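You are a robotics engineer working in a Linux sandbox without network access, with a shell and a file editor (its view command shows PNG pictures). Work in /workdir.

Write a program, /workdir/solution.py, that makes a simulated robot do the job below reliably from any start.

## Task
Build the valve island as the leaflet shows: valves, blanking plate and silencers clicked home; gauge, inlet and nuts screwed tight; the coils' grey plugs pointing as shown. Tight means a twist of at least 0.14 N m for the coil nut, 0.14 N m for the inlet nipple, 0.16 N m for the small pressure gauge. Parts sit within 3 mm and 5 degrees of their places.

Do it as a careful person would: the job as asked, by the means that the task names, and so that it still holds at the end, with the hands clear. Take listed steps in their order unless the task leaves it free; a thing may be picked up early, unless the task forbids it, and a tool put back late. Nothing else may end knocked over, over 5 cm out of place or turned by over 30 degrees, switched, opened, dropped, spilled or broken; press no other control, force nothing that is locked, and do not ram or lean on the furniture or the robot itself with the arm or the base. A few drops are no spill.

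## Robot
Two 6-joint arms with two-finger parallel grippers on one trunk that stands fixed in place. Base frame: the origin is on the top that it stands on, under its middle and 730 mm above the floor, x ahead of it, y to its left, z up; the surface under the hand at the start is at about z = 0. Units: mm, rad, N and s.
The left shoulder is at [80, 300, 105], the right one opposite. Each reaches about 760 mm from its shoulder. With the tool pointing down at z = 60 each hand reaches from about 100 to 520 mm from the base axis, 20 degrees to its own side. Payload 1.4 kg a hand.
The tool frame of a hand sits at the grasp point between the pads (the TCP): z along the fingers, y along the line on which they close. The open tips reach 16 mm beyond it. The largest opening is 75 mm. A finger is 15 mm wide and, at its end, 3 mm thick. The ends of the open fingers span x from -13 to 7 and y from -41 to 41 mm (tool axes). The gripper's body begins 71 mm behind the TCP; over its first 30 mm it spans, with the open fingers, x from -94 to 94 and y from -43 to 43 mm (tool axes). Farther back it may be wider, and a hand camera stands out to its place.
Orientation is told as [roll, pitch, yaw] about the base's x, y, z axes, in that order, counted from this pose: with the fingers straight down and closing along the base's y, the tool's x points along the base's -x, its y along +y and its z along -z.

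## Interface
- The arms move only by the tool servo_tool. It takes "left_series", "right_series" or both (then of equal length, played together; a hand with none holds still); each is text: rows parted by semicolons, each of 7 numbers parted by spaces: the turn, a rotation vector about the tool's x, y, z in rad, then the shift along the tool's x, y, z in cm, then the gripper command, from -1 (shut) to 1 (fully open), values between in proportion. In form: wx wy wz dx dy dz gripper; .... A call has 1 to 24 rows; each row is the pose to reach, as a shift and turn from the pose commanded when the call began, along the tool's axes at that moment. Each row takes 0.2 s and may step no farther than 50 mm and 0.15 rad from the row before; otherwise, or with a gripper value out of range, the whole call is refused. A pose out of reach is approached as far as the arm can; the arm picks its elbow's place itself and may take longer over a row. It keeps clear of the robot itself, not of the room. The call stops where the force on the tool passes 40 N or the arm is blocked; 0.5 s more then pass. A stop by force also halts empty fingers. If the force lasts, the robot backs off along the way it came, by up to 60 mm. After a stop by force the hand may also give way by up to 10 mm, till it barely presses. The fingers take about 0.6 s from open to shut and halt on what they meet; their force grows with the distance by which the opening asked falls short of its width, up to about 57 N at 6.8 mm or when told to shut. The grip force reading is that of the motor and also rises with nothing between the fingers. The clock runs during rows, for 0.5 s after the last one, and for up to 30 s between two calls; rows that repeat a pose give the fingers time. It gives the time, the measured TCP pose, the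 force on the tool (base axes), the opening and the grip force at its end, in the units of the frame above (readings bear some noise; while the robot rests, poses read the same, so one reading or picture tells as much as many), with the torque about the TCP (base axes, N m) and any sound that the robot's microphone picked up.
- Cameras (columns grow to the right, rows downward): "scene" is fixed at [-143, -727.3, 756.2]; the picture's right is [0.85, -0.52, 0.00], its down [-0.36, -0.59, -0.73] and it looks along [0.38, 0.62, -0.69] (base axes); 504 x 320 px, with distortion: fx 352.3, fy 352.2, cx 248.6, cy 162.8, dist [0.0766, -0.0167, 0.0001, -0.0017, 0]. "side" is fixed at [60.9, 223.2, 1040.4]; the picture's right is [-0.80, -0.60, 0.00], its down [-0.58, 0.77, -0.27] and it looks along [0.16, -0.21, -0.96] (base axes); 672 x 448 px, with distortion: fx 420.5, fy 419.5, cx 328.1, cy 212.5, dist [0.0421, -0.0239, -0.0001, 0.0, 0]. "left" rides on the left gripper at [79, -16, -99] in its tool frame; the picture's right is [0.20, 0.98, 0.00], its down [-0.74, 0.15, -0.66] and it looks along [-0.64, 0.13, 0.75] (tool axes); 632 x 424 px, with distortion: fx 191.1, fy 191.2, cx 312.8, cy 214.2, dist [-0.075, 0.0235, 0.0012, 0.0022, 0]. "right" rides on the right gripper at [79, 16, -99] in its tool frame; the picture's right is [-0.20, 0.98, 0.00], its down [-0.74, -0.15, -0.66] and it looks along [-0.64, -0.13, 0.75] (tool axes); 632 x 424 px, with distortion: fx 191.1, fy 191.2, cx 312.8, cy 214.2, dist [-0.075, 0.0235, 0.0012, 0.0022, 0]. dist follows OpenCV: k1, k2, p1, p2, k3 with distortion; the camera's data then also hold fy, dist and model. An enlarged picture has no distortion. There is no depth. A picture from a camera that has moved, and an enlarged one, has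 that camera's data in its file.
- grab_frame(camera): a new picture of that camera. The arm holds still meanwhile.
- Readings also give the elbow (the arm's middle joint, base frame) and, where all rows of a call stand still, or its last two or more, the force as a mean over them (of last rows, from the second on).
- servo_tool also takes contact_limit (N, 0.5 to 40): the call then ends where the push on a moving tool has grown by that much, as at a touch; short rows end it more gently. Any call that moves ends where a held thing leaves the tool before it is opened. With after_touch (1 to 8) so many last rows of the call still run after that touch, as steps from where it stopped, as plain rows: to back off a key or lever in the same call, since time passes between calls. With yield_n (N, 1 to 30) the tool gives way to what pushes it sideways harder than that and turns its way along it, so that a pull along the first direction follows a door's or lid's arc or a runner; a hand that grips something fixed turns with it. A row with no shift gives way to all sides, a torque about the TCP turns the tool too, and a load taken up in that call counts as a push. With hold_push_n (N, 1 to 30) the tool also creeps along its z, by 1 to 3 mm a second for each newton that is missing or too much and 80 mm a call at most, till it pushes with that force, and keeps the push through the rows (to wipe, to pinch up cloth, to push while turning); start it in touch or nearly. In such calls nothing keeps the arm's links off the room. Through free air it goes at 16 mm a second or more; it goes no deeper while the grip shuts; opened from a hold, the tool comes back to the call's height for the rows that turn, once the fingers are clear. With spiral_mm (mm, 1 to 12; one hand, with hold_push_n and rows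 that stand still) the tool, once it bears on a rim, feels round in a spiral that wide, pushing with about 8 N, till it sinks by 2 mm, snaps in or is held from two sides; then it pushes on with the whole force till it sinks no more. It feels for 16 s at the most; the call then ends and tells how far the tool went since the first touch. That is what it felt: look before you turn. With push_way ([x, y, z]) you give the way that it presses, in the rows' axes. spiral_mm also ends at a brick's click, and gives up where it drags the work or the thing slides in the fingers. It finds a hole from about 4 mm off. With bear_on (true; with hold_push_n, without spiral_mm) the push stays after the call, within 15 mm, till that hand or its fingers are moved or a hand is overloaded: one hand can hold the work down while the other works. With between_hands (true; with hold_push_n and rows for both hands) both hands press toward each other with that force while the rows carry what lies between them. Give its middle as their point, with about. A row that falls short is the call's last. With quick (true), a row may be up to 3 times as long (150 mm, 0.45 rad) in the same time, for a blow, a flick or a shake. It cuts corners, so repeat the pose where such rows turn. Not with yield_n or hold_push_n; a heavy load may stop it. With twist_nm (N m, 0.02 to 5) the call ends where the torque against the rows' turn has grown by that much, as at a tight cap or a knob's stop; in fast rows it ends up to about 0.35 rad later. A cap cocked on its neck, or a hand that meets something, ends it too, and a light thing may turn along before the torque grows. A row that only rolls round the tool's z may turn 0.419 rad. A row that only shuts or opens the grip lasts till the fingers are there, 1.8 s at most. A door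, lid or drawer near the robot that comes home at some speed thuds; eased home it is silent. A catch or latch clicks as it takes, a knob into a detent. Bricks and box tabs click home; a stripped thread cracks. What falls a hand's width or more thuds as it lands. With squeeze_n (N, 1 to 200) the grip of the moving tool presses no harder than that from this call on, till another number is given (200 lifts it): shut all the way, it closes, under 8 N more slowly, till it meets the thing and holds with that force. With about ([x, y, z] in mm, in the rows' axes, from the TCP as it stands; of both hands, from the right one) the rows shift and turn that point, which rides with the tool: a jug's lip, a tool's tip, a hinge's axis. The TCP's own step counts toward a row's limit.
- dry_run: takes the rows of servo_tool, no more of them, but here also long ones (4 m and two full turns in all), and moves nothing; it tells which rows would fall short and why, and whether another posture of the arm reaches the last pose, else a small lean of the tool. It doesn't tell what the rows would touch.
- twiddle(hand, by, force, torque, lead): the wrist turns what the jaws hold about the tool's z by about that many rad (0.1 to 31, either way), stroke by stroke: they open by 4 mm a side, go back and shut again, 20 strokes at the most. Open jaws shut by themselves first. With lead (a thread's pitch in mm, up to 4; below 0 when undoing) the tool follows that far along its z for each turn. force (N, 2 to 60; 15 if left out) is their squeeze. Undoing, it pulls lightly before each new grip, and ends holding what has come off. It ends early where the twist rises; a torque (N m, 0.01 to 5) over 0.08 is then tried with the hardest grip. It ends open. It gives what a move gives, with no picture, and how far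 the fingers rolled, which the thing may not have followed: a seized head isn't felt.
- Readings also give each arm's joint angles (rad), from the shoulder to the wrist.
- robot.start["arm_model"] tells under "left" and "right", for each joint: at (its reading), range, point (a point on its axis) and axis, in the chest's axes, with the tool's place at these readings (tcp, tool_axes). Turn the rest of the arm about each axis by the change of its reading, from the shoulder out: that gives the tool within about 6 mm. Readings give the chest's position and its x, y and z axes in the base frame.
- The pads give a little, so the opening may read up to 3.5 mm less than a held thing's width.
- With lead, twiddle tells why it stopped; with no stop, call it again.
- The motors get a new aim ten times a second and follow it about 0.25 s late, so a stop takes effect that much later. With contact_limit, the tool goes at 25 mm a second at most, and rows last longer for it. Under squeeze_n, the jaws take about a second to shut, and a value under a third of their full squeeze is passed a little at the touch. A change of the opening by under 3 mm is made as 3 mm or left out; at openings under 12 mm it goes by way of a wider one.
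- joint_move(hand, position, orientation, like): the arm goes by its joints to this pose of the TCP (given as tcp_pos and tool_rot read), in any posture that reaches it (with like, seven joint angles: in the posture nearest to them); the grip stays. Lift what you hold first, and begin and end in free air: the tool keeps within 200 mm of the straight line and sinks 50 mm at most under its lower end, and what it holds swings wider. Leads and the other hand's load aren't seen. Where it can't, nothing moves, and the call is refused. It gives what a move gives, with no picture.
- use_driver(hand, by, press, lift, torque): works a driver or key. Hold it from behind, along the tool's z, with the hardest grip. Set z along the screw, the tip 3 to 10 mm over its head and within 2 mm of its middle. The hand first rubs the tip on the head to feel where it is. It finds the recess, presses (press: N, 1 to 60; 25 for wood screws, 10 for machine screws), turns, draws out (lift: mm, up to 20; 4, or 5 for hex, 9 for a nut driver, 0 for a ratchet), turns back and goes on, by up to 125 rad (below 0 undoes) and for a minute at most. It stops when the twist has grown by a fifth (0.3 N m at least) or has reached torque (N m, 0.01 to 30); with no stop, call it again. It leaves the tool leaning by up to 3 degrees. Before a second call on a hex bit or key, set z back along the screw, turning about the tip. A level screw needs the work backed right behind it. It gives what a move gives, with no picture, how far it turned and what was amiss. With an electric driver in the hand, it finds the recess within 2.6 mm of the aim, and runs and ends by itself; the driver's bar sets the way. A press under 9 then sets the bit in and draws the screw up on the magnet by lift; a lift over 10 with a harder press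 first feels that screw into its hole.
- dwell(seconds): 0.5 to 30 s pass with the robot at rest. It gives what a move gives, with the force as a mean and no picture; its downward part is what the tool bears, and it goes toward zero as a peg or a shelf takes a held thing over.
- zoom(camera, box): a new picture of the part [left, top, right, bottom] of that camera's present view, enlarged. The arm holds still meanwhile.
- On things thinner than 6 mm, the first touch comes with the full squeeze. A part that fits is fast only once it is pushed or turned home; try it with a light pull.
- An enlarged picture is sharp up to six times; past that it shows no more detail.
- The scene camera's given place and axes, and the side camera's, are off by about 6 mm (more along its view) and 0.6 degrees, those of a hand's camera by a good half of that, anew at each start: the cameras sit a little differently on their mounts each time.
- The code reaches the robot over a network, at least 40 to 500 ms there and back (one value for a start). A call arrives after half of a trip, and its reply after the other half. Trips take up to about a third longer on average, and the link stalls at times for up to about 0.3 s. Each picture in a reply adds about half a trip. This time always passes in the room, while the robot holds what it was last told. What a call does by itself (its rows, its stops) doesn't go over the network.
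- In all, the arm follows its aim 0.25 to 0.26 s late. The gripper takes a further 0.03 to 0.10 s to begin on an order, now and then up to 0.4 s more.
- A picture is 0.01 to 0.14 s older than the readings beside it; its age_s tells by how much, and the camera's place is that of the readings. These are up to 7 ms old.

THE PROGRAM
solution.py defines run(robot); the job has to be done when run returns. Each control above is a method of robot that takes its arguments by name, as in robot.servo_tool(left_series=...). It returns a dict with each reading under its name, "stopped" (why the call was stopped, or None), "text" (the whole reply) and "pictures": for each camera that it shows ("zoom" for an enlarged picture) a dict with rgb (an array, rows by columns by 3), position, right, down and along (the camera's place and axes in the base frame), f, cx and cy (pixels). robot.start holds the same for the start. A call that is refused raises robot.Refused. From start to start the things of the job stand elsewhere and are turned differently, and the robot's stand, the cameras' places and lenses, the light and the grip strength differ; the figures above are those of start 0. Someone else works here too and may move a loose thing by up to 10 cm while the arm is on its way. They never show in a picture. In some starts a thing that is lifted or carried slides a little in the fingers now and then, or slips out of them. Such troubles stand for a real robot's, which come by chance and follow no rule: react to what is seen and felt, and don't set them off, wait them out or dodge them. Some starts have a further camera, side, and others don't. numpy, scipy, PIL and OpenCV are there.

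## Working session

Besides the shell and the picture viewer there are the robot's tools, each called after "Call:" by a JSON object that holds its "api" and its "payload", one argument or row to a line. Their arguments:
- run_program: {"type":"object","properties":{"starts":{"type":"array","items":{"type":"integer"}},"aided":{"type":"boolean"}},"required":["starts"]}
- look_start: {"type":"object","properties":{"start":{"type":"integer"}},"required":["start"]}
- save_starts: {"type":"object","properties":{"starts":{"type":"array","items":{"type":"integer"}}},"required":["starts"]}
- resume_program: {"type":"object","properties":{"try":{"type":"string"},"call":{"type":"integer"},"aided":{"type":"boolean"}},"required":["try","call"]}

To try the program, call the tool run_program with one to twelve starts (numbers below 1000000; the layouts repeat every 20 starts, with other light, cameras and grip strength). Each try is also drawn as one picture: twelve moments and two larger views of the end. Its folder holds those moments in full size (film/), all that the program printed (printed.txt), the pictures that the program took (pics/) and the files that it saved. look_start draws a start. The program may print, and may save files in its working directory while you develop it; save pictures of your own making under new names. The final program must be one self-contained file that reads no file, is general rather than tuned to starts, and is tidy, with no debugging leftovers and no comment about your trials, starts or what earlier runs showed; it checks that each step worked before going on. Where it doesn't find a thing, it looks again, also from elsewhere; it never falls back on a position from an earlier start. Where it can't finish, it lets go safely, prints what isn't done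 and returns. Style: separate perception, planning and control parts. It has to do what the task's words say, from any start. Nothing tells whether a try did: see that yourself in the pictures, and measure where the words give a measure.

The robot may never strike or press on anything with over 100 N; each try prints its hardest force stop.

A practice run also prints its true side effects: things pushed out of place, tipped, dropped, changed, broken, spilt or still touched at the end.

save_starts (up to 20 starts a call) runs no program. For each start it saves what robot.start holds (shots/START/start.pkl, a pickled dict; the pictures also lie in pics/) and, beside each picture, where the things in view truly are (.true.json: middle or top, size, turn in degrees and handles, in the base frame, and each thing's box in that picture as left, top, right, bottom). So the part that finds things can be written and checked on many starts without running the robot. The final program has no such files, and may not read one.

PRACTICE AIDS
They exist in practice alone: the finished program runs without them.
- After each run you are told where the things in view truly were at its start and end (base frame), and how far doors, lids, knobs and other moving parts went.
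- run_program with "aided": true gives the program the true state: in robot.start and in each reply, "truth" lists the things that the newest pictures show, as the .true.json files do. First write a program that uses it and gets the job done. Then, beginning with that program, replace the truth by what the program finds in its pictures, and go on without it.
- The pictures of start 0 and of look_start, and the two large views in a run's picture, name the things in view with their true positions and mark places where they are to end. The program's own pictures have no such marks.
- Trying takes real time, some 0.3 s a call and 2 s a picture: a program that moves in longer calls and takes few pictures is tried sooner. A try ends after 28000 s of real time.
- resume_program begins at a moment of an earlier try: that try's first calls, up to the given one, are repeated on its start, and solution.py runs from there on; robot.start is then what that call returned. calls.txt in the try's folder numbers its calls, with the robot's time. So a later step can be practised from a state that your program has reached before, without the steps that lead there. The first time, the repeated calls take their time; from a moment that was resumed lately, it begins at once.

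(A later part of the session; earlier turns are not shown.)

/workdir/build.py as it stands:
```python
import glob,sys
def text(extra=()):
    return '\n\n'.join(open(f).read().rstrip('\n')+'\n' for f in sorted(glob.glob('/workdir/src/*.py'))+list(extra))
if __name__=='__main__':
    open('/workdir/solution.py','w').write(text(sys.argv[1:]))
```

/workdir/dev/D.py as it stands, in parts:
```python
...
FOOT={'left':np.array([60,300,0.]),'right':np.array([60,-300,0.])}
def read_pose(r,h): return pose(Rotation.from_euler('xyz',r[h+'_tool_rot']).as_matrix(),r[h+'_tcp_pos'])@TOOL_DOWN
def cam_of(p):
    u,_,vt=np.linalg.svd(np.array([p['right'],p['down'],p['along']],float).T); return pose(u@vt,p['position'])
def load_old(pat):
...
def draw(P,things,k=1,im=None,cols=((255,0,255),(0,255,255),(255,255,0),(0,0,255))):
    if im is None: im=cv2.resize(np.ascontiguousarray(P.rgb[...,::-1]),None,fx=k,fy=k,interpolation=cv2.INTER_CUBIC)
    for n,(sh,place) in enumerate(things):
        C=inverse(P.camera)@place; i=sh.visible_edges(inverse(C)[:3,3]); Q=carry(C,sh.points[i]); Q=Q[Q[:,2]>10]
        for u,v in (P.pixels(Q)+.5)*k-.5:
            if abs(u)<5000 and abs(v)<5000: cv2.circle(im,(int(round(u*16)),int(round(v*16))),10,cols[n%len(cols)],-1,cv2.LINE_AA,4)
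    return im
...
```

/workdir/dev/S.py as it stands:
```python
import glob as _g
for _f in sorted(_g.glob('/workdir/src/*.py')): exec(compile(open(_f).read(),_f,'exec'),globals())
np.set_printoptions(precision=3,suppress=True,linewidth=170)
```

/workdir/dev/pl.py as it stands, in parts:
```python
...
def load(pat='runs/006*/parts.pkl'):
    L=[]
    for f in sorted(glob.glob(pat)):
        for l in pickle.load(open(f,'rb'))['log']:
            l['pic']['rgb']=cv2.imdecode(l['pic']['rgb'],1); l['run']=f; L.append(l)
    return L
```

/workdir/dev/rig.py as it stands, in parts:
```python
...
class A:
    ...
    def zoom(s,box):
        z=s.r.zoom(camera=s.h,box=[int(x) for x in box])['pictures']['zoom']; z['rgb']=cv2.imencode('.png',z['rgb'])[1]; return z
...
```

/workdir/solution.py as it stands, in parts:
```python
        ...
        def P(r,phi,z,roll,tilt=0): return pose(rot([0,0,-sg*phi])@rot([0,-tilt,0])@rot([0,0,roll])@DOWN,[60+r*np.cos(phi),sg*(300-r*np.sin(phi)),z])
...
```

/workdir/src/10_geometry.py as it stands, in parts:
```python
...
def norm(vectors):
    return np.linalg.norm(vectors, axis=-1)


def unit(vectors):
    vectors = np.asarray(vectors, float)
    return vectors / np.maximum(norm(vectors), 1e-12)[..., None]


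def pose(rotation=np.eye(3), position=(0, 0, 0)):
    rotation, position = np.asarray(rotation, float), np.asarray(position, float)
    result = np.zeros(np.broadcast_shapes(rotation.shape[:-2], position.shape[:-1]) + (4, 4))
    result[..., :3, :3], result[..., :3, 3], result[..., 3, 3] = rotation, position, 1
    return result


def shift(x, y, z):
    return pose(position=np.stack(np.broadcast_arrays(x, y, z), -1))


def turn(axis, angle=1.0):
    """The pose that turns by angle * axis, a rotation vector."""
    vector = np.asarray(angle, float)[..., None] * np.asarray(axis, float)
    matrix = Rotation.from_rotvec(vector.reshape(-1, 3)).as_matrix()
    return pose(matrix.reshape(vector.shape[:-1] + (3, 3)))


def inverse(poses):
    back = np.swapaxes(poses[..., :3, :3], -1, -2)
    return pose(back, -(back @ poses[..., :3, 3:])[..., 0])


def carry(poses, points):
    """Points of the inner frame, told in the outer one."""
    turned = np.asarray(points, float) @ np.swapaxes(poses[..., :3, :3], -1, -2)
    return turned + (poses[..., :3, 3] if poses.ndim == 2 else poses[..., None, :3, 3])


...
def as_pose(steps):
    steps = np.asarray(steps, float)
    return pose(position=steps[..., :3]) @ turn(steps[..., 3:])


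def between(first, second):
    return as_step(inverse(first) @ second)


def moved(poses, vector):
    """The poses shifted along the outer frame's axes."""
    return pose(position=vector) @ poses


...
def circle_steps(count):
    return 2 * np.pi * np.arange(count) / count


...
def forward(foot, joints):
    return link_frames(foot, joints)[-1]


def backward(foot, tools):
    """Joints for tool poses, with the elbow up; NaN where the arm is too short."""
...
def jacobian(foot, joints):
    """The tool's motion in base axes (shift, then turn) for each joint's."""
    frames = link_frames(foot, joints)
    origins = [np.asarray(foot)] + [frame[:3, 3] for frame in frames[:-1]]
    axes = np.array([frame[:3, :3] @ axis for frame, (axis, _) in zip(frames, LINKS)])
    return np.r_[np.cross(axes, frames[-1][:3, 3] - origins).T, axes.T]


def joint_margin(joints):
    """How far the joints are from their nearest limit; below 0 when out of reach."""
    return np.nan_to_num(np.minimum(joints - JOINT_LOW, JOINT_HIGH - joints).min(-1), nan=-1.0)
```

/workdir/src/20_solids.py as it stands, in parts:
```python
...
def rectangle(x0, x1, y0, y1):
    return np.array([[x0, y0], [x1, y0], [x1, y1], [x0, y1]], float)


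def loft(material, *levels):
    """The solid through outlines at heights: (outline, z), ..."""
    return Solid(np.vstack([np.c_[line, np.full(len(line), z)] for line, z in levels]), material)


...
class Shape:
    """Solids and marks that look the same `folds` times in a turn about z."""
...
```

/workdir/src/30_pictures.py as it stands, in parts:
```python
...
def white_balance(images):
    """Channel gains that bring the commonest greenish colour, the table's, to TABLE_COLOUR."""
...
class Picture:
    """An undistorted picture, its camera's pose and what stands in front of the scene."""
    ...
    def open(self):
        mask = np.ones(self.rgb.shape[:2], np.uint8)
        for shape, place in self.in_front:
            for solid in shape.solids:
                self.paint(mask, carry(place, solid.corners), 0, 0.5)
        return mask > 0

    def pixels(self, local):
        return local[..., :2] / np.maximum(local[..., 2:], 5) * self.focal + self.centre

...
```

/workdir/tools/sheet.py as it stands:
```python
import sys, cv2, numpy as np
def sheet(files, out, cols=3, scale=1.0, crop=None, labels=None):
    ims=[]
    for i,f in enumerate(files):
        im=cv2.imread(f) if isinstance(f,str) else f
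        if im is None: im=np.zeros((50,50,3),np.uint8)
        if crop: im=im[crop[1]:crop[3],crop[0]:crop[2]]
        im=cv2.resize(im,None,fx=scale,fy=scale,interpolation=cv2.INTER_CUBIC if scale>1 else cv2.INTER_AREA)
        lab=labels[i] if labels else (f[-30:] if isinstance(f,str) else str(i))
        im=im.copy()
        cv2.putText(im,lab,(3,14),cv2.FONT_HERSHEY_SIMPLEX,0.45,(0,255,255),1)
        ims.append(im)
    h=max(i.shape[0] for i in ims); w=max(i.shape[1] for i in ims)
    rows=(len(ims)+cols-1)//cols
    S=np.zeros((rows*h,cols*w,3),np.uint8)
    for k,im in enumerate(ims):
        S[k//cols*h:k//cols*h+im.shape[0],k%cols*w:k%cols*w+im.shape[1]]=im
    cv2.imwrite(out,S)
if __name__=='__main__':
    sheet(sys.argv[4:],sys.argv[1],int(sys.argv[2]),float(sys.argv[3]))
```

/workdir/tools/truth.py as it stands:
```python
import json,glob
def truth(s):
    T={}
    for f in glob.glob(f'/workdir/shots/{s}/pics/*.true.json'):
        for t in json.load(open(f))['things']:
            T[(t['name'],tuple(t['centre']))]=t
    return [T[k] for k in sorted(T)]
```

```bash
cd /workdir; cat > src/60_arm.py <<'E'
# ======================================================================================
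# Control: one arm
# ======================================================================================

OPEN = 75.0
SHAKE = np.array([6, 16, 15, 11, 11, 9]) * 1e-3        # frees each joint from its friction
FADE = (1, 1, -0.85, -0.85, 0.7, 0.7, -0.55, -0.55, 0.4, 0.4, -0.25, -0.25, 0, 0)


def camera_pose(data):
    left, _, right = np.linalg.svd(np.array([data["right"], data["down"], data["along"]]).T)
    return pose(left @ right, data["position"])


class Arm:
    """Joint values are as the motors read them; poses are true ones, as far as calibrated."""

    def __init__(self, robot, hand):
        self.robot, self.hand = robot, hand
        self.side = 1 if hand == "left" else -1
        self.foot = np.array([60.0, 300.0 * self.side, 0.0])
        self.note(robot.start)
        self.aim, self.opening = self.joints.copy(), OPEN
        self.lens = robot.start["pictures"][hand]
        self.given_mount = inverse(forward(self.foot, self.joints)) @ camera_pose(self.lens)
        self.mount, self.errors = self.given_mount, np.zeros(6)
        self.gains = white_balance([self.lens["rgb"]])

    def note(self, reply):
        def reading(name):
            return np.array(reply[f"{self.hand}_{name}"], float)
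        rotation = Rotation.from_euler("xyz", reading("tool_rot")).as_matrix()
        self.joints = backward(self.foot, pose(rotation, reading("tcp_pos")) @ TOOL_DOWN)
        self.gap, self.force = float(reading("finger_gap")), reading("contact_force")
        self.reply = reply
        return reply

    @property
    def tool(self):
        return self.tool_at(self.joints)

    def tool_at(self, joints):
        return forward(self.foot, joints + self.errors)

    def joints_for(self, tools):
        return backward(self.foot, tools) - self.errors

    def play(self, rows, **options):
        """Sends joint aims, one for each fifth of a second."""
        rows = np.clip(rows, JOINT_LOW, JOINT_HIGH)
        for first in range(0, len(rows), 24):
            part = rows[first:first + 24]
            steps = between(forward(self.foot, self.aim), forward(self.foot, part))
            grip = np.full(len(part), self.opening / OPEN * 2 - 1)
            text = "; ".join(" ".join(f"{number:.5f}" for number in row)
                             for row in np.c_[steps[:, 3:], steps[:, :3] / 10, grip])
            reply = self.note(self.robot.servo_tool(**{f"{self.hand}_series": text}, **options))
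            self.aim = self.joints.copy() if reply["stopped"] else part[-1].copy()
            if reply["stopped"]:
                break
        return reply

    def follow(self, path, pace=35.0, hold=1, **options):
        """Goes along a dense path of joints at `pace` mm a row, easing in and out."""
        path = np.vstack([self.aim, path])
        tools = forward(self.foot, path)
        steps = between(tools[:-1], tools[1:])
        cost = np.maximum(norm(steps[:, :3]) / pace, norm(steps[:, 3:]) / min(0.135, pace / 120))
        marks = np.r_[0, np.cumsum(cost + 1e-9)]
        count = int(np.ceil(marks[-1] + 1.5))
        speeds = np.minimum(1, np.minimum(np.arange(1, count + 1) / 2, np.arange(count, 0, -1) / 3))
        rows = np.array([np.interp(speeds.cumsum() / speeds.sum() * marks[-1], marks, column)
                         for column in path.T]).T
        return self.play(np.vstack([rows] + [rows[-1]] * hold), **options)

    def swing(self, joints, **options):
        return self.follow(np.linspace(self.aim, joints, 30), **options)

    def slide(self, tool, pace=12.0, **options):
        """Moves the aim along a straight line."""
        start = self.tool_at(self.aim)
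        line = start @ as_pose(np.linspace(0, 1, 12)[:, None] * between(start, tool))
        path = self.joints_for(line)
        return self.follow(path[np.isfinite(path).all(1)], pace, **options)

    def shake(self, size=1.0):
        """Rocks the joints about their aim, ever less, so that they come to rest close to it."""
        return self.play(self.aim + size * np.outer(FADE, SHAKE))

    def set_opening(self, opening, **options):
        self.opening = float(np.clip(opening, 0, OPEN))
        return self.play([self.aim] * 2, **options)

    def shoot(self, point=None, span=60.0):
        """A picture of `span` mm to each side of a point, or of all that the camera sees."""
        camera = self.tool @ self.mount
        width, height = self.lens["rgb"].shape[1::-1]
        box = (130, 0, 490, 240)
        if point is not None:
            local = carry(inverse(camera), point)
            slope = local[:2] / max(local[2], 20)
            bend = 1 + np.polyval([self.lens["dist"][1], self.lens["dist"][0], 0], min(slope @ slope, 2))
            middle = slope * bend * self.lens["f"] + [self.lens["cx"], self.lens["cy"]]
            half = np.clip(span * self.lens["f"] * norm(local) / max(local[2], 20) ** 2, 36, 200)
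            half = np.array([1.5, 1]) * 2 * round(half / 2)
            middle = np.rint(middle).clip(half, [width, height] - half)
            box = (*(middle - half), *(middle + half))
        data = self.robot.zoom(camera=self.hand, box=[int(edge) for edge in box])["pictures"]["zoom"]
        picture = Picture(data, camera, self.gains)
        picture.arm, picture.joints, picture.data = self, self.joints.copy(), data
        return picture
E
cat > dev/log.py <<'E'
import pickle, time
LOG=[]
def keep(tag,arm,P=None,**k):
    r={a:b for a,b in arm.reply.items() if a not in('pictures',)}
    d=dict(tag=tag,hand=arm.hand,r=r,aim=arm.aim.copy(),**k)
    if P is not None:
        d['pic']=dict(P.data); d['pic']['rgb']=cv2.imencode('.png',P.rgb)[1]
    LOG.append(d); return P
def dump(robot,name='parts.pkl'): pickle.dump(dict(log=LOG,start=robot.start),open(name,'wb'))
def P_(a,r,phi,z,roll,lean=0,side=0):
    return shift(*a.foot)@turn(Z,-a.side*phi)@shift(r,0,z)@turn(Y,-lean)@turn(X,side)@turn(Z,roll)@TOOL_DOWN
def looking(a,eye,target,spin=0):
    """tool pose with the camera at eye, looking at target, tool pointing down-forward"""
    z=unit(np.array(target,float)-eye); x=unit(np.cross(z,Z)); 
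    C=pose(np.array([x,np.cross(z,x),z]).T,eye)@turn(Z,spin); return C@inverse(a.mount)
E
cat > dev/e1.py <<'E'
def run(robot):
    L,R=Arm(robot,'left'),Arm(robot,'right')
    try:
        for a in(L,R): a.swing(a.joints_for(P_(a,230,0,220,0)))
        # right hand points straight ahead, seen from the left
        T=shift(380,-60,330)@turn(Z,0.45)@turn(Y,np.pi/2)
        R.swing(R.joints_for(T))
        side=turn(Z,0.45)[:3,1]; mid=carry(T,[-20,0,-70])
        best=None
        for spin in circle_steps(24):
          for pit in(0,.2,.4,.6):
            V=looking(L,mid+side*300,mid,spin)@L.mount@turn(X,-pit)@inverse(L.mount); m=joint_margin(L.joints_for(V))
            if best is None or m>best[0]: best=(m,V)
        print(best[0]); L.swing(L.joints_for(best[1]),hold=3)
        for roll in(0,np.pi/4,np.pi/2,-np.pi/4,-np.pi/2):
            R.swing(R.joints_for(T@shift(-44,0,0)@turn(Z,roll)@shift(44,0,0)),hold=3)
            for g in(75,20):
                R.set_opening(g); R.play([R.aim]*3)
                keep('gripper',L,L.shoot(carry(R.tool,[-10,0,-75]),135),other=R.tool,gap=R.gap)
                keep('tips',L,L.shoot(carry(R.tool,[-15,0,-25]),60),other=R.tool,gap=R.gap)
        for a in(L,R): a.swing(a.joints_for(P_(a,230,0,220,0)))
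        # stiffness
        a=R; a.set_opening(0)
        for r,phi,roll in((170,1.2,0.),):
            T=P_(a,r,phi,60,roll); a.swing(a.joints_for(moved(T,[0,0,80]))); a.slide(T); a.shake()
            keep('free',a)
            rep=a.slide(moved(T,[0,0,-70]),4,contact_limit=4); print(rep['text']); keep('touch',a)
            T=a.tool
            for d in(0,5,10,15,20,25,20,15,10,5,0,-10,-20):
                a.slide(moved(T,[0,0,-d]),hold=3); keep('press',a); print(d,a.reply['stopped'],a.tool[:3,3]-T[:3,3],a.force,a.reply.get('right_mean force'))
            a.shake(); print('resync',(a.joints-a.aim)*1000)
            a.slide(moved(T,[0,0,-15]))
            q=a.aim.copy()
            for j in(0,3,4,5):
              for d in(.04,-.04,0):
                a.swing(q+np.eye(6)[j]*d,hold=3); keep('press',a)
            a.slide(moved(T,[0,0,100]))
    finally: dump(robot)
E
python build.py dev/log.py dev/e1.py; python - <<'E'
import sys; sys.path[:0]=['/workdir/tools']
from truth import truth
for s in range(20):
  print(s,[(t['centre'][:2],t['yaw']) for t in truth(s) if 'manif' in t['name'] or 'board' in t['name']])
E
```

```text
0 [([315.0, 215.0], -90.0), ([238.0, -82.0], -2.0)]
1 [([365.0, 215.0], -90.0), ([344.0, -73.0], 175.0)]
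2 [([325.0, 254.0], -93.0), ([242.0, -84.0], -13.0)]
3 [([365.0, 315.0], -89.0), ([311.0, -5.0], -102.0)]
4 [([265.0, -305.0], -90.0), ([261.0, 55.0], 152.0)]
5 [([279.0, 305.0], -88.0), ([246.0, -3.0], -141.0)]
6 [([315.0, 265.0], -90.0), ([259.0, -1.0], -170.0)]
7 [([365.0, -305.0], -90.0), ([284.0, 45.0], -13.0)]
8 [([367.0, 299.0], -88.0), ([334.0, -33.0], -3.0)]
9 [([356.0, 314.0], -88.0), ([303.0, 49.0], 1.0)]
10 [([318.0, 310.0], -90.0), ([232.0, 6.0], 139.0)]
11 [([365.0, 265.0], -90.0), ([370.0, -76.0], -173.0)]
12 [([365.0, 315.0], -90.0), ([317.0, -1.0], 139.0)]
13 [([264.0, -460.0], -87.0), ([224.0, -122.0], 175.0)]
14 [([365.0, 315.0], -90.0), ([359.0, 11.0], 113.0)]
15 [([315.0, -255.0], -90.0), ([317.0, 361.0], -89.0), ([289.0, 45.0], -9.0)]
16 [([310.0, -314.0], -93.0), ([307.0, 20.0], -174.0)]
17 [([350.0, 269.0], -90.0), ([286.0, -60.0], -42.0)]
18 [([365.0, 215.0], -90.0), ([291.0, -67.0], 177.0)]
19 [([365.0, 215.0], -90.0), ([285.0, -107.0], -125.0)]
```

Call:
{"api": "run_program", "payload": {
  "starts": [54]
}}

```text
start 54: the program ran to its end; ended at 170 s after 84 calls; force stops 0; side effects: none; picture: runs/010_start54/film.png
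truly, at the start (base frame, mm): valve manifold middle [359.0, 11.0, 20.0], turned 113.0 degrees; solenoid coil middle [359.0, 263.0, 23.0], turned 46.0 degrees; solenoid coil middle [388.0, 436.0, 23.0], turned -60.0 degrees; solenoid coil middle [477.0, 327.0, 23.0], turned -158.0 degrees; blue valve middle [294.0, 232.0, 22.0], turned 54.0 degrees; coil nut middle [278.0, -203.0, 15.0], turned 11.0 degrees; red valve middle [252.0, 369.0, 22.0], turned -138.0 degrees; coil nut middle [339.0, -266.0, 15.0], turned 151.0 degrees; green valve middle [320.0, 315.0, 43.0], turned -90.0 degrees; coil nut middle [385.0, -174.0, 11.0], turned 39.0 degrees; blanking plate middle [319.0, -350.0, 17.0], turned 105.0 degrees; silencer middle [465.0, -201.0, 17.0], turned 161.0 degrees; silencer middle [466.0, -324.0, 17.0], turned 168.0 degrees; inlet nipple middle [390.0, -425.0, 19.0], turned 158.0 degrees; small pressure gauge middle [487.0, -384.0, 27.0], turned 115.0 degrees; valve board middle [365.0, 315.0, 10.0], turned -90.0 degrees
truly, at the end (base frame, mm): valve manifold middle [359.0, 11.0, 20.0], turned 113.0 degrees; solenoid coil middle [359.0, 263.0, 23.0], turned 46.0 degrees; solenoid coil middle [388.0, 436.0, 23.0], turned -60.0 degrees; solenoid coil middle [477.0, 327.0, 23.0], turned -158.0 degrees; blue valve middle [294.0, 232.0, 22.0], turned 54.0 degrees; coil nut middle [278.0, -203.0, 15.0], turned 11.0 degrees; red valve middle [252.0, 369.0, 22.0], turned -138.0 degrees; coil nut middle [339.0, -266.0, 15.0], turned 151.0 degrees; green valve middle [320.0, 315.0, 43.0], turned -90.0 degrees; coil nut middle [385.0, -174.0, 11.0], turned 39.0 degrees; blanking plate middle [319.0, -350.0, 17.0], turned 105.0 degrees; silencer middle [465.0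, -201.0, 17.0], turned 161.0 degrees; silencer middle [466.0, -324.0, 17.0], turned 168.0 degrees; inlet nipple middle [390.0, -425.0, 19.0], turned 158.0 degrees; small pressure gauge middle [487.0, -384.0, 27.0], turned 115.0 degrees; valve board middle [365.0, 315.0, 10.0], turned -90.0 degrees
0.9051200786341519
time_s: 107.5
left_tcp_pos: [329.8, 300.3, 215.8]
left_tool_rot: [0.005, -0.173, -0.004]
left_contact_force: [-0.5, -0.1, 0.3]
left_moment: [0.02, -0.02, 0.03]
left_finger_gap: 74.9
left_grip_force: 0.0
left_joint angles: [0.002, 0.065, 0.0, 1.375, 1.529, 1.576, 0.0]
left_elbow: [96.9, 299.9, 367.9]
right_tcp_pos: [121.4, -141.2, 18.2]
right_tool_rot: [-0.002, 0.002, 1.203]
right_contact_force: [0.6, 0.6, 0.3]
right_moment: [-0.01, 0.03, 0.02]
right_finger_gap: 0.0
right_grip_force: 43.4
right_joint angles: [1.203, -0.126, 0.0, 2.381, 0.887, 1.573, 0.0]
right_elbow: [54.8, -311.9, 367.1]
right joints allow a turn about the tool's z of: [2.269, -2.269]
chest position: [0.0, -0.1, 104.9]
chest axes: [[1.0, 0.0, 0.0], [0.0, 1.0, 0.0], [0.0, 0.0, 1.0]]
stopped in row 15 (right hand): the force on the tool changed by as much as was asked; the commanded pose now lies on the row's line, as far along as the tool got
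0 None [-1.00000000e-01 -2.84217094e-14 -1.00000000e-01] [-0.2  0.4  0.1] [0.15, 0.56, -0.1]
5 None [-7.10542736e-14  3.00000000e-01 -3.00000000e-01] [0.7 1.6 6.3] [0.64, 0.51, 6.34]
10 None [ 0.2  0.3 -0.6] [ 0.3  1.2 11.4] [0.11, 0.28, 11.95]
15 None [ 0.5  0.2 -0.8] [-0.3  1.2 16.8] [-0.49, 1.34, 16.93]
20 None [-9.9475983e-14  3.0000000e-01 -1.2000000e+00] [ 0.1  0.6 22. ] [-0.4, 0.92, 22.26]
25 None [-0.3 -0.3 -2.1] [-0.9  0.2 26.8] [-0.05, 0.27, 26.72]
20 None [-7.10542736e-14  6.00000000e-01 -1.30000000e+00] [ 0.2  0.5 22.2] [0.08, 0.69, 23.08]
15 None [ 0.2  0.5 -1.1] [ 0.7  0.9 17.1] [-0.2, 0.16, 17.2]
10 None [ 0.5  0.4 -0.9] [ 0.2  0.6 11.6] [-0.42, -0.08, 11.48]
5 None [-0.3  0.3 -0.4] [0.1 0.4 5.7] [0.65, 0.55, 6.22]
0 None [-0.2  0.1 -0.2] [ 0.  -0.3  1.7] [0.23, 0.48, 1.96]
-10 None [-0.7 -3.4  5.2] [-0.8 -0.2 -0.7] [-0.19, 0.05, -0.89]
-20 None [-0.8 -2.9 15.5] [ 0.1 -0.4 -0.2] [-0.03, 0.14, -0.65]
resync [-1.83701892 -1.54953161  8.1872934  -3.63903779 -1.99772897 -0.83701643]
```

```bash
cd /workdir; cat > /tmp/a.py <<'E'
import sys; sys.path[:0]=['dev']
from D import *
D=pickle.load(open('runs/010_start54/parts.pkl','rb'))['log']
foot=FOOT['right']; E=[];Tq=[]
for l in D:
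    if l['tag']!='press': continue
    r=l['r']; q=backward(foot,read_pose(r,'right')); J=jacobian(foot,q); J[:3]/=1000
    tau=-J.T@np.r_[r['right_mean force'],r['right_moment']]; E.append(l['aim']-q); Tq.append(tau)
    print((E[-1]*1000).round(0),tau.round(2),r['right_mean force'],r['right_moment'],r['right_tool_rot'])
E=np.array(E);Tq=np.array(Tq)
for i in range(6): print(i,np.polyfit(E[:,i],Tq[:,i],1),np.corrcoef(E[:,i],Tq[:,i])[0,1])
ims=[cv2.imdecode(l['pic']['rgb'],1)[...,::-1] for l in D if l['tag']=='gripper']
ims=[(255*(i/255)**.6).astype(np.uint8) for i in ims]
sheet([ims[i] for i in(0,1,2,4,5,6,8,9)],'v/a.png',3,1)
E
python /tmp/a.py
```

```text
[-0.  2. -2.  2. -0. -0.] [-0.03  0.07  0.21  0.17  0.01  0.02] [0.15, 0.56, -0.1] [0.03, -0.01, 0.02] [-0.002, 0.0, 1.203]
[ -1.  10.  12. -21.  -0.   0.] [ 0.05  0.98  1.37 -0.15 -0.09  0.04] [0.64, 0.51, 6.34] [-0.04, 0.0, 0.02] [-0.002, 0.0, 1.204]
[  0.  20.  25. -43.  -0.   0.] [ 0.03  1.79  2.26 -0.49  0.   -0.03] [0.11, 0.28, 11.95] [-0.03, 0.02, -0.03] [-0.002, 0.0, 1.203]
[  2.  31.  37. -66.  -0.   0.] [-0.17  2.56  3.4  -0.57  0.16 -0.03] [-0.49, 1.34, 16.93] [-0.07, 0.04, 0.01] [-0.002, 0.0, 1.201]
[ -1.  42.  48. -88.  -0.  -1.] [-0.13  3.28  4.19 -0.94  0.1  -0.02] [-0.4, 0.92, 22.26] [-0.13, 0.04, 0.01] [-0.002, 0.0, 1.203]
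[  -1.   51.   59. -111.    0.   -1.] [-0.    3.88  4.79 -1.29  0.03 -0.02] [-0.05, 0.27, 26.72] [-0.13, 0.06, -0.02] [-0.002, 0.004, 1.203]
[ -1.  41.  49. -88.  -0.   1.] [-0.04  3.43  4.35 -0.97  0.04  0.  ] [0.08, 0.69, 23.08] [-0.1, 0.06, 0.01] [-0.002, 0.0, 1.205]
[  0.  29.  37. -64.  -0.   0.] [-0.01  2.5   3.08 -0.84  0.01 -0.04] [-0.2, 0.16, 17.2] [-0.1, 0.01, -0.03] [-0.002, 0.0, 1.203]
[  2.  19.  25. -41.  -0.   2.] [-0.09  1.65  1.96 -0.62  0.08  0.02] [-0.42, -0.08, 11.48] [-0.05, 0.04, 0.03] [-0.002, 0.0, 1.203]
[ -2.  11.  12. -20.  -0.  -0.] [ 0.05  0.99  1.39 -0.1  -0.07  0.04] [0.65, 0.55, 6.22] [-0.01, 0.0, 0.02] [-0.002, 0.0, 1.205]
[-1.  2. -2.  2. -0.  1.] [ 0.02  0.36  0.56  0.06  0.01 -0.01] [0.23, 0.48, 1.96] [0.02, 0.01, -0.01] [-0.002, 0.0, 1.205]
[  3.  -5. -18.  14.  -0.   1.] [-0.01 -0.14 -0.17  0.03  0.04 -0.03] [-0.19, 0.05, -0.89] [0.0, 0.01, -0.02] [-0.002, 0.012, 1.201]
[  1.  -4. -17.  13.  -0.   1.] [ 0.03 -0.1  -0.1   0.04  0.03 -0.04] [-0.03, 0.14, -0.65] [-0.01, 0.02, -0.04] [-0.002, 0.011, 1.203]
[  7.  38.  31. -60. -19.   3.] [ 0.18  2.15  2.68 -0.75 -0.25  0.09] [1.13, -0.34, 15.09] [-0.12, 0.04, 0.02] [-0.021, -0.007, 1.239]
[-12.  36.  34. -62.  23.  -6.] [-0.45  2.61  3.52 -0.57  0.48 -0.06] [-1.65, 2.0, 17.36] [-0.1, 0.08, 0.06] [0.021, -0.007, 1.169]
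[  7.  29.  38. -65.  11.  -4.] [-0.02  2.64  3.17 -0.92  0.04 -0.02] [-0.2, -0.11, 18.1] [-0.08, 0.02, -0.01] [0.009, 0.0, 1.192]
[  0.  22.  43. -30.   4.  -4.] [ 0.03  2.36  2.97 -0.62  0.01  0.01] [0.34, 0.44, 15.55] [-0.02, 0.04, 0.0] [0.002, 0.007, 1.199]
[  10.   28.   39. -104.   11.    3.] [-0.3   2.68  3.25 -0.99  0.33 -0.07] [-1.62, 0.55, 18.72] [-0.13, 0.07, 0.01] [0.009, 0.0, 1.196]
[  7.  35.  33. -62.   9.   3.] [-0.09  2.52  3.21 -0.71  0.09  0.01] [-0.18, 0.54, 17.05] [-0.08, 0.04, 0.03] [0.007, -0.005, 1.199]
[  5.  33.  35. -61.  42.  -2.] [-0.35  2.63  3.47 -0.59  0.4  -0.11] [-1.63, 1.7, 17.36] [-0.06, 0.07, -0.02] [0.0, -0.005, 1.196]
[  3.  35.  34. -62. -26.   2.] [ 0.2   2.52  3.2  -0.76 -0.18  0.05] [1.28, -0.09, 17.22] [-0.11, 0.03, 0.01] [0.012, -0.005, 1.202]
[  5.  36.  33. -61.   9.   1.] [ 0.06  2.39  2.96 -0.77 -0.   -0.04] [0.12, -0.02, 16.4] [-0.08, 0.03, -0.04] [0.007, -0.007, 1.199]
[  4.  31.  37. -63.  -0.  12.] [ 0.05  2.47  2.98 -0.88 -0.04  0.03] [0.28, -0.31, 17.04] [-0.08, 0.04, 0.01] [-0.002, -0.002, 1.171]
[  6.  32.  36. -62.  14.  -9.] [-0.13  2.38  3.07 -0.67  0.2  -0.08] [-0.66, 0.92, 16.15] [-0.1, 0.07, -0.03] [0.012, -0.004, 1.228]
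[  7.  30.  37. -63.  11.  13.] [-0.12  2.62  3.4  -0.68  0.12  0.  ] [-0.19, 0.91, 17.59] [-0.09, 0.06, 0.03] [0.009, -0.002, 1.209]
0 [ 4.997 -0.06 ] 0.1510949863880186
1 [70.185  0.27 ] 0.9654588379510262
2 [67.259  0.743] 0.9791087251396922
3 [10.8   -0.035] 0.9483888586535979
4 [10.908  0.023] 0.8441631920299771
5 [ 3.887 -0.015] 0.3926865342346577
```

View /workdir/v/a.png

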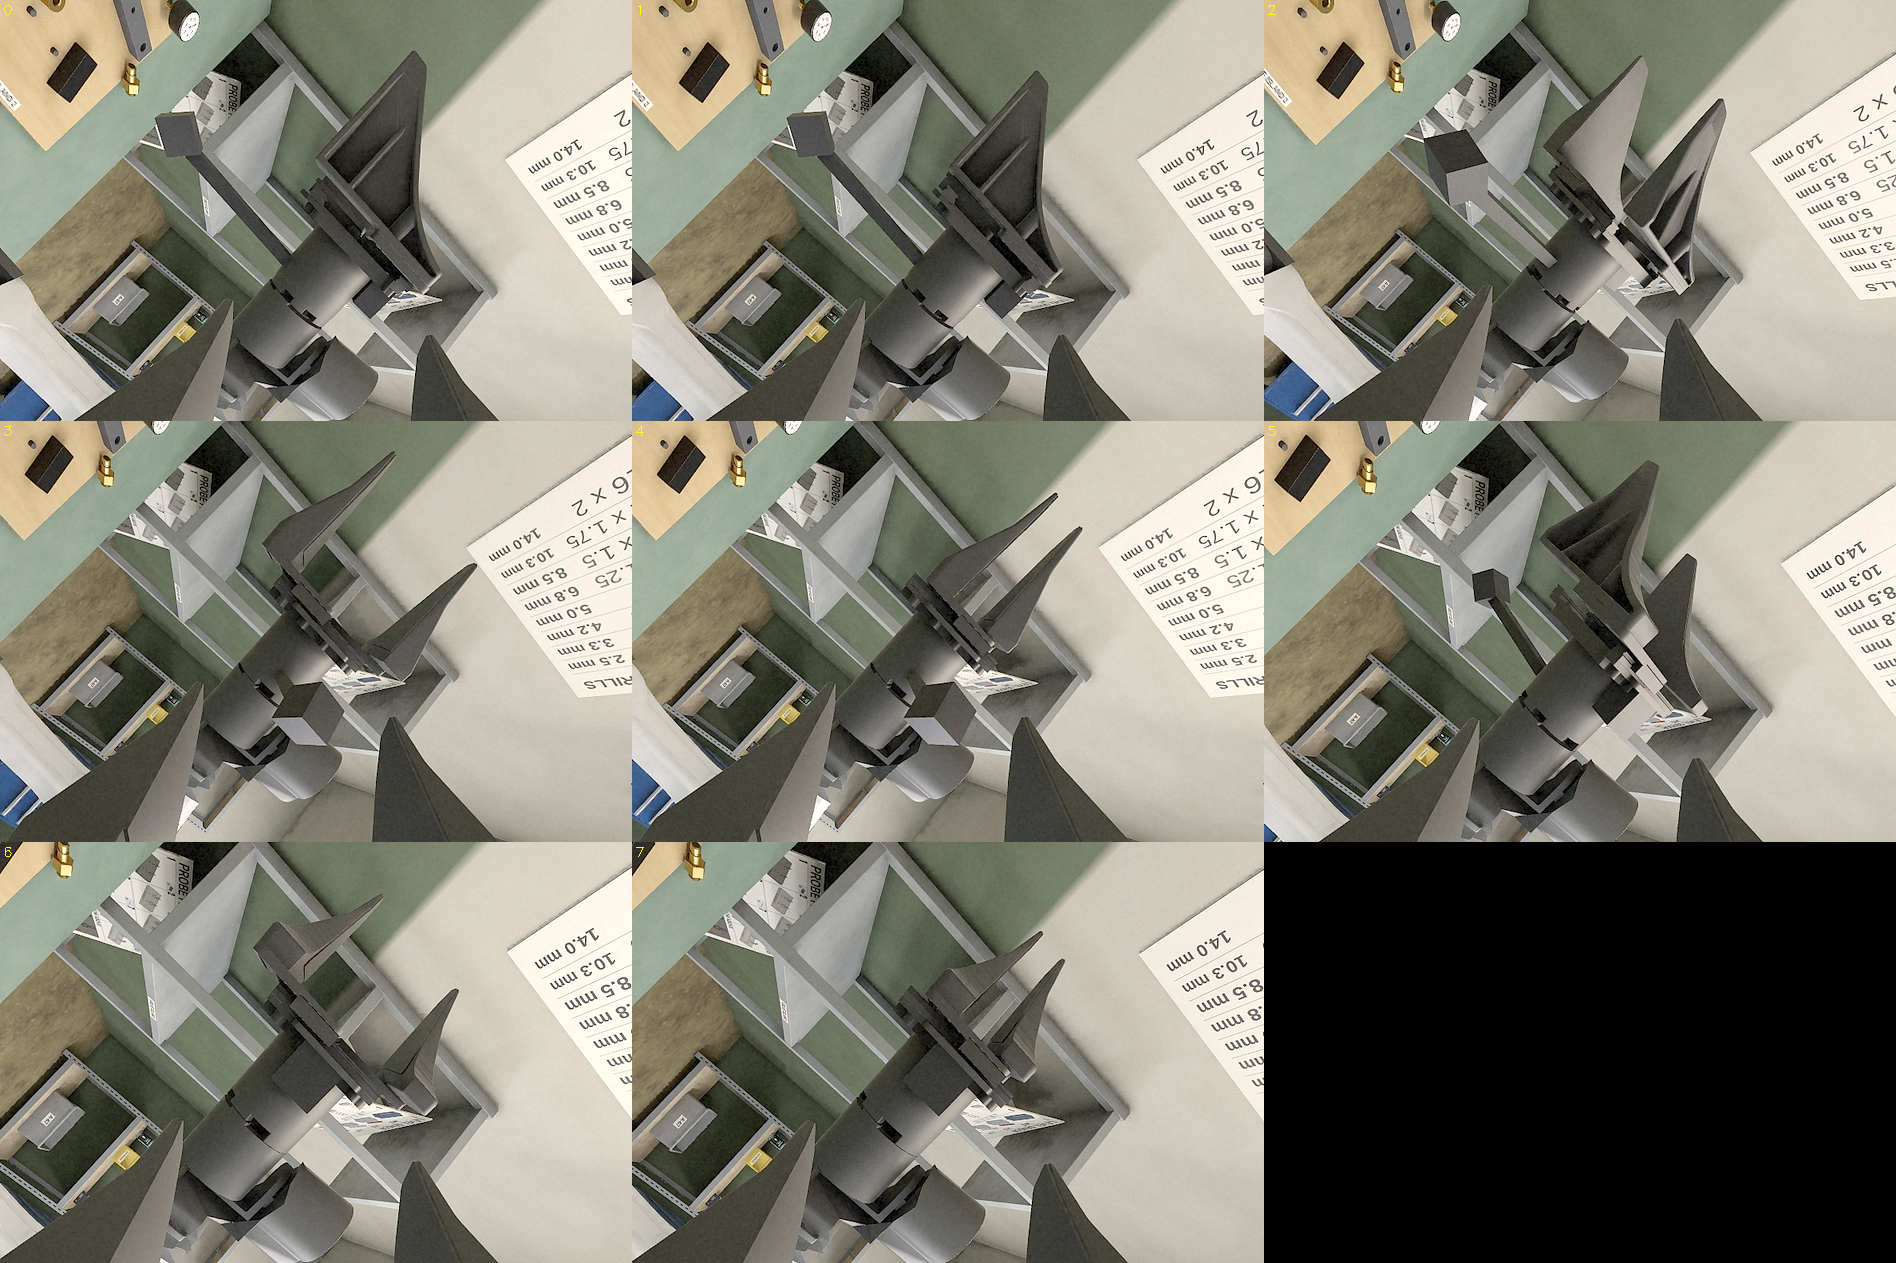

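```bash
cd /workdir; cat > /tmp/a.py <<'E'
import sys; sys.path[:0]=['dev']
from D import *
L=[l for l in pickle.load(open('runs/010_start54/parts.pkl','rb'))['log'] if 'pic' in l]
for l in L:
    l['pic']['rgb']=cv2.imdecode(l['pic']['rgb'],1); l['P']=Picture(l['pic'],cam_of(l['pic']),np.ones(3))
G=[l for l in L if l['tag']=='gripper']
# hand-picked correspondences (picture, tool point, pixel)
pts=[(0,(-3,None,16),(416,51)),(1,(-3,None,16),(1038-632,71)),(4,(-3,39,16),(394,452-421)),(4,(-3,-39,16),(474,565-421)),(5,(-3,11.5,16),(1056-632,494-421)),(5,(-3,-11.5,16),(1080-632,528-421)),(8,(-3,-39,16),(381,895-842)),(8,(-3,39,16),(457,990-842)),(2,(-3,39,16),(1641-1264,57)),(2,(-3,-39,16),(1721-1264,100))]
from scipy.optimize import least_squares
def res(x,sg,pr=False):
    out=[]
    for i,p,uv in pts:
        l=G[i]; C=as_pose(x[:6])@inverse(l['P'].camera)@l['other']; 
        if p[1] is None:
            s=np.sign(inverse(C)[1,3]); p=(p[0],s*(l['gap']/2+1.5),p[2])
        else: p=(p[0],sg*p[1],p[2])
        out+=list(l['P'].pixels(carry(C,p))-uv)
    return np.r_[out,x[:3]/10,x[3:6]/.04]
r=min((least_squares(res,np.zeros(6),args=(sg,)) for sg in(1,-1)),key=lambda r:r.cost); print(r.x,r.fun.round(1))
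ims=[]
for i,ax in((1,'xz'),(4,'yz')):
    l=G[i]; P=l['P']; C=as_pose(r.x)@inverse(P.camera)@l['other']; s=np.sign(inverse(C)[1,3]); print(inverse(C)[:3,3])
    a,z=np.meshgrid(np.arange(-130,130,.25),np.arange(-230,30,.25))
    W=np.stack([a,0*a+s*11,z],-1) if ax=='xz' else np.stack([0*a-3,a,z],-1)
    uv=P.pixels(carry(C,W.reshape(-1,3))).reshape(*a.shape,2).astype(np.float32)
    im=cv2.remap((255*(P.rgb[...,::-1]/255)**.55).astype(np.uint8),uv[...,0],uv[...,1],cv2.INTER_CUBIC)
    for g in range(-120,130,20): cv2.line(im,((g+130)*4,0),((g+130)*4,1040),(0,255,255),1); cv2.putText(im,str(g),((g+130)*4,1030),0,.5,(0,0,255))
    for g in range(-220,30,20): cv2.line(im,(0,(g+230)*4),(1040,(g+230)*4),(0,255,255),1); cv2.putText(im,str(g),(0,(g+230)*4),0,.5,(0,0,255))
    ims.append(im)
sheet(ims,'v/a.png',2,.9)
pickle.dump(r.x,open('/tmp/gx.pkl','wb'))
E
python /tmp/a.py
```

```text
[-10.142  -0.63  -21.737  -0.014   0.027  -0.004] [ 4.1  1.9  4.5  3.1 -6.  -4.1  0.1 -0.6 -4.  -2.5 -2.6 -2.2 -2.7 -3.2  1.3  1.7  0.9  2.1  4.6  4.  -1.  -0.1 -2.2 -0.4  0.7 -0.1]
[-34.53  275.951 -73.745]
[232.641  -8.308 -72.961]
```

View /workdir/v/a.png

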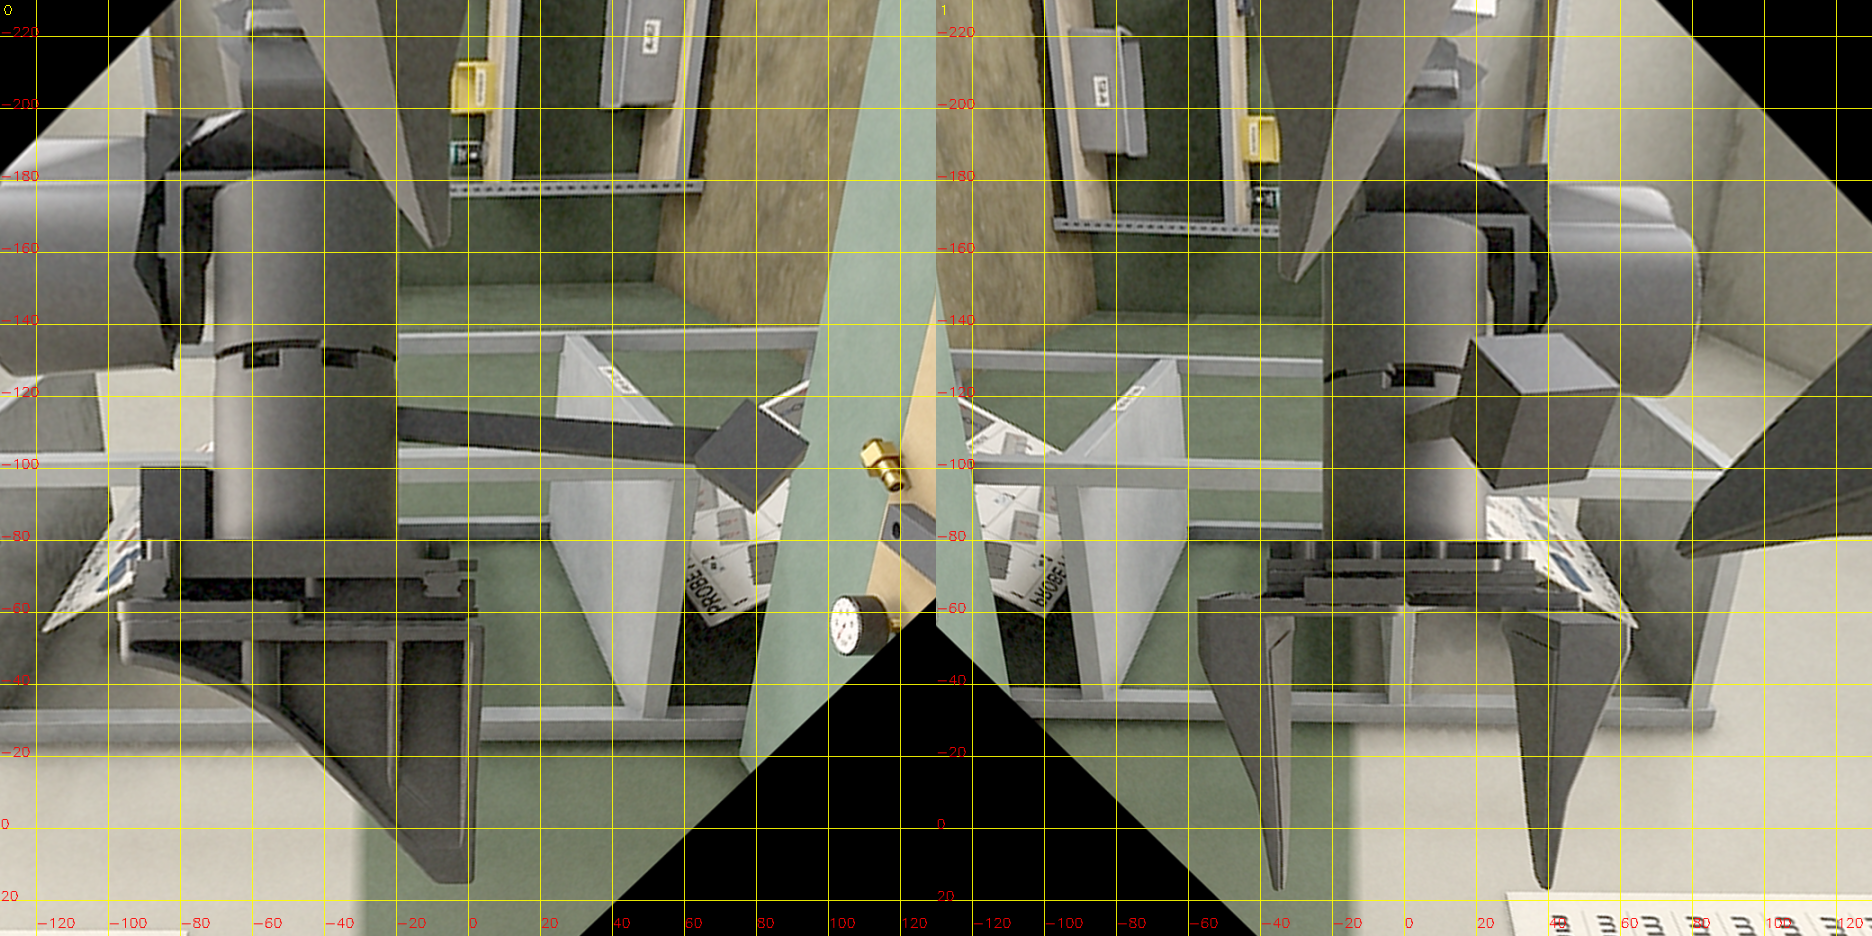

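```bash
cd /workdir; cat > dev/m_fin.py <<'E'
import sys; sys.path[:0]=['dev']
from D import *
L=[l for l in load_old('runs/006_start*/parts.pkl') if l['tag']=='fingers']
par=dict(zt=16,a0=-7,b0=4,t0=3,z1=-6,a1=-26,b1=5,t1=6.5,z2=-30,a2=-52,b2=6,t2=16,z3=-48,a3=-70,b3=6,t3=23,i0=0,i3=0)
def fing(p,gap):
    S=[]
    for s in(-1,1):
        lv=lambda k,z,i:(rectangle(p['a%d'%k],p['b%d'%k],*sorted([s*(gap/2+i),s*(gap/2+p['t%d'%k])])),z)
        S+=[loft(BLACK,lv(0,p['zt'],0),lv(1,p['z1'],0)),loft(BLACK,lv(1,p['z1'],0),lv(3,p['z3'],0))]
    return S
if __name__=='__main__':
  ims=[]
  for l in L[:8]+L[16:20]:
    P=l['P']; gap=l['r'][l['hand']+'_finger_gap']; P.rgb=(255*(P.rgb/255)**.55).astype(np.uint8); ims.append(draw(P,[(Shape(fing(par,gap)),l['T'])])); print(gap,P.focal)
  sheet(ims,'v/a.png',4,.75)
E
python dev/m_fin.py | tr '\n' ' '
```

```text
75.0 271.5 75.0 653.7 49.0 271.5 49.0 653.7 26.0 271.5 26.0 653.7 0.0 271.5 0.0 653.7 75.1 271.5 75.1 653.7 49.0 271.5 49.0 653.7 
```

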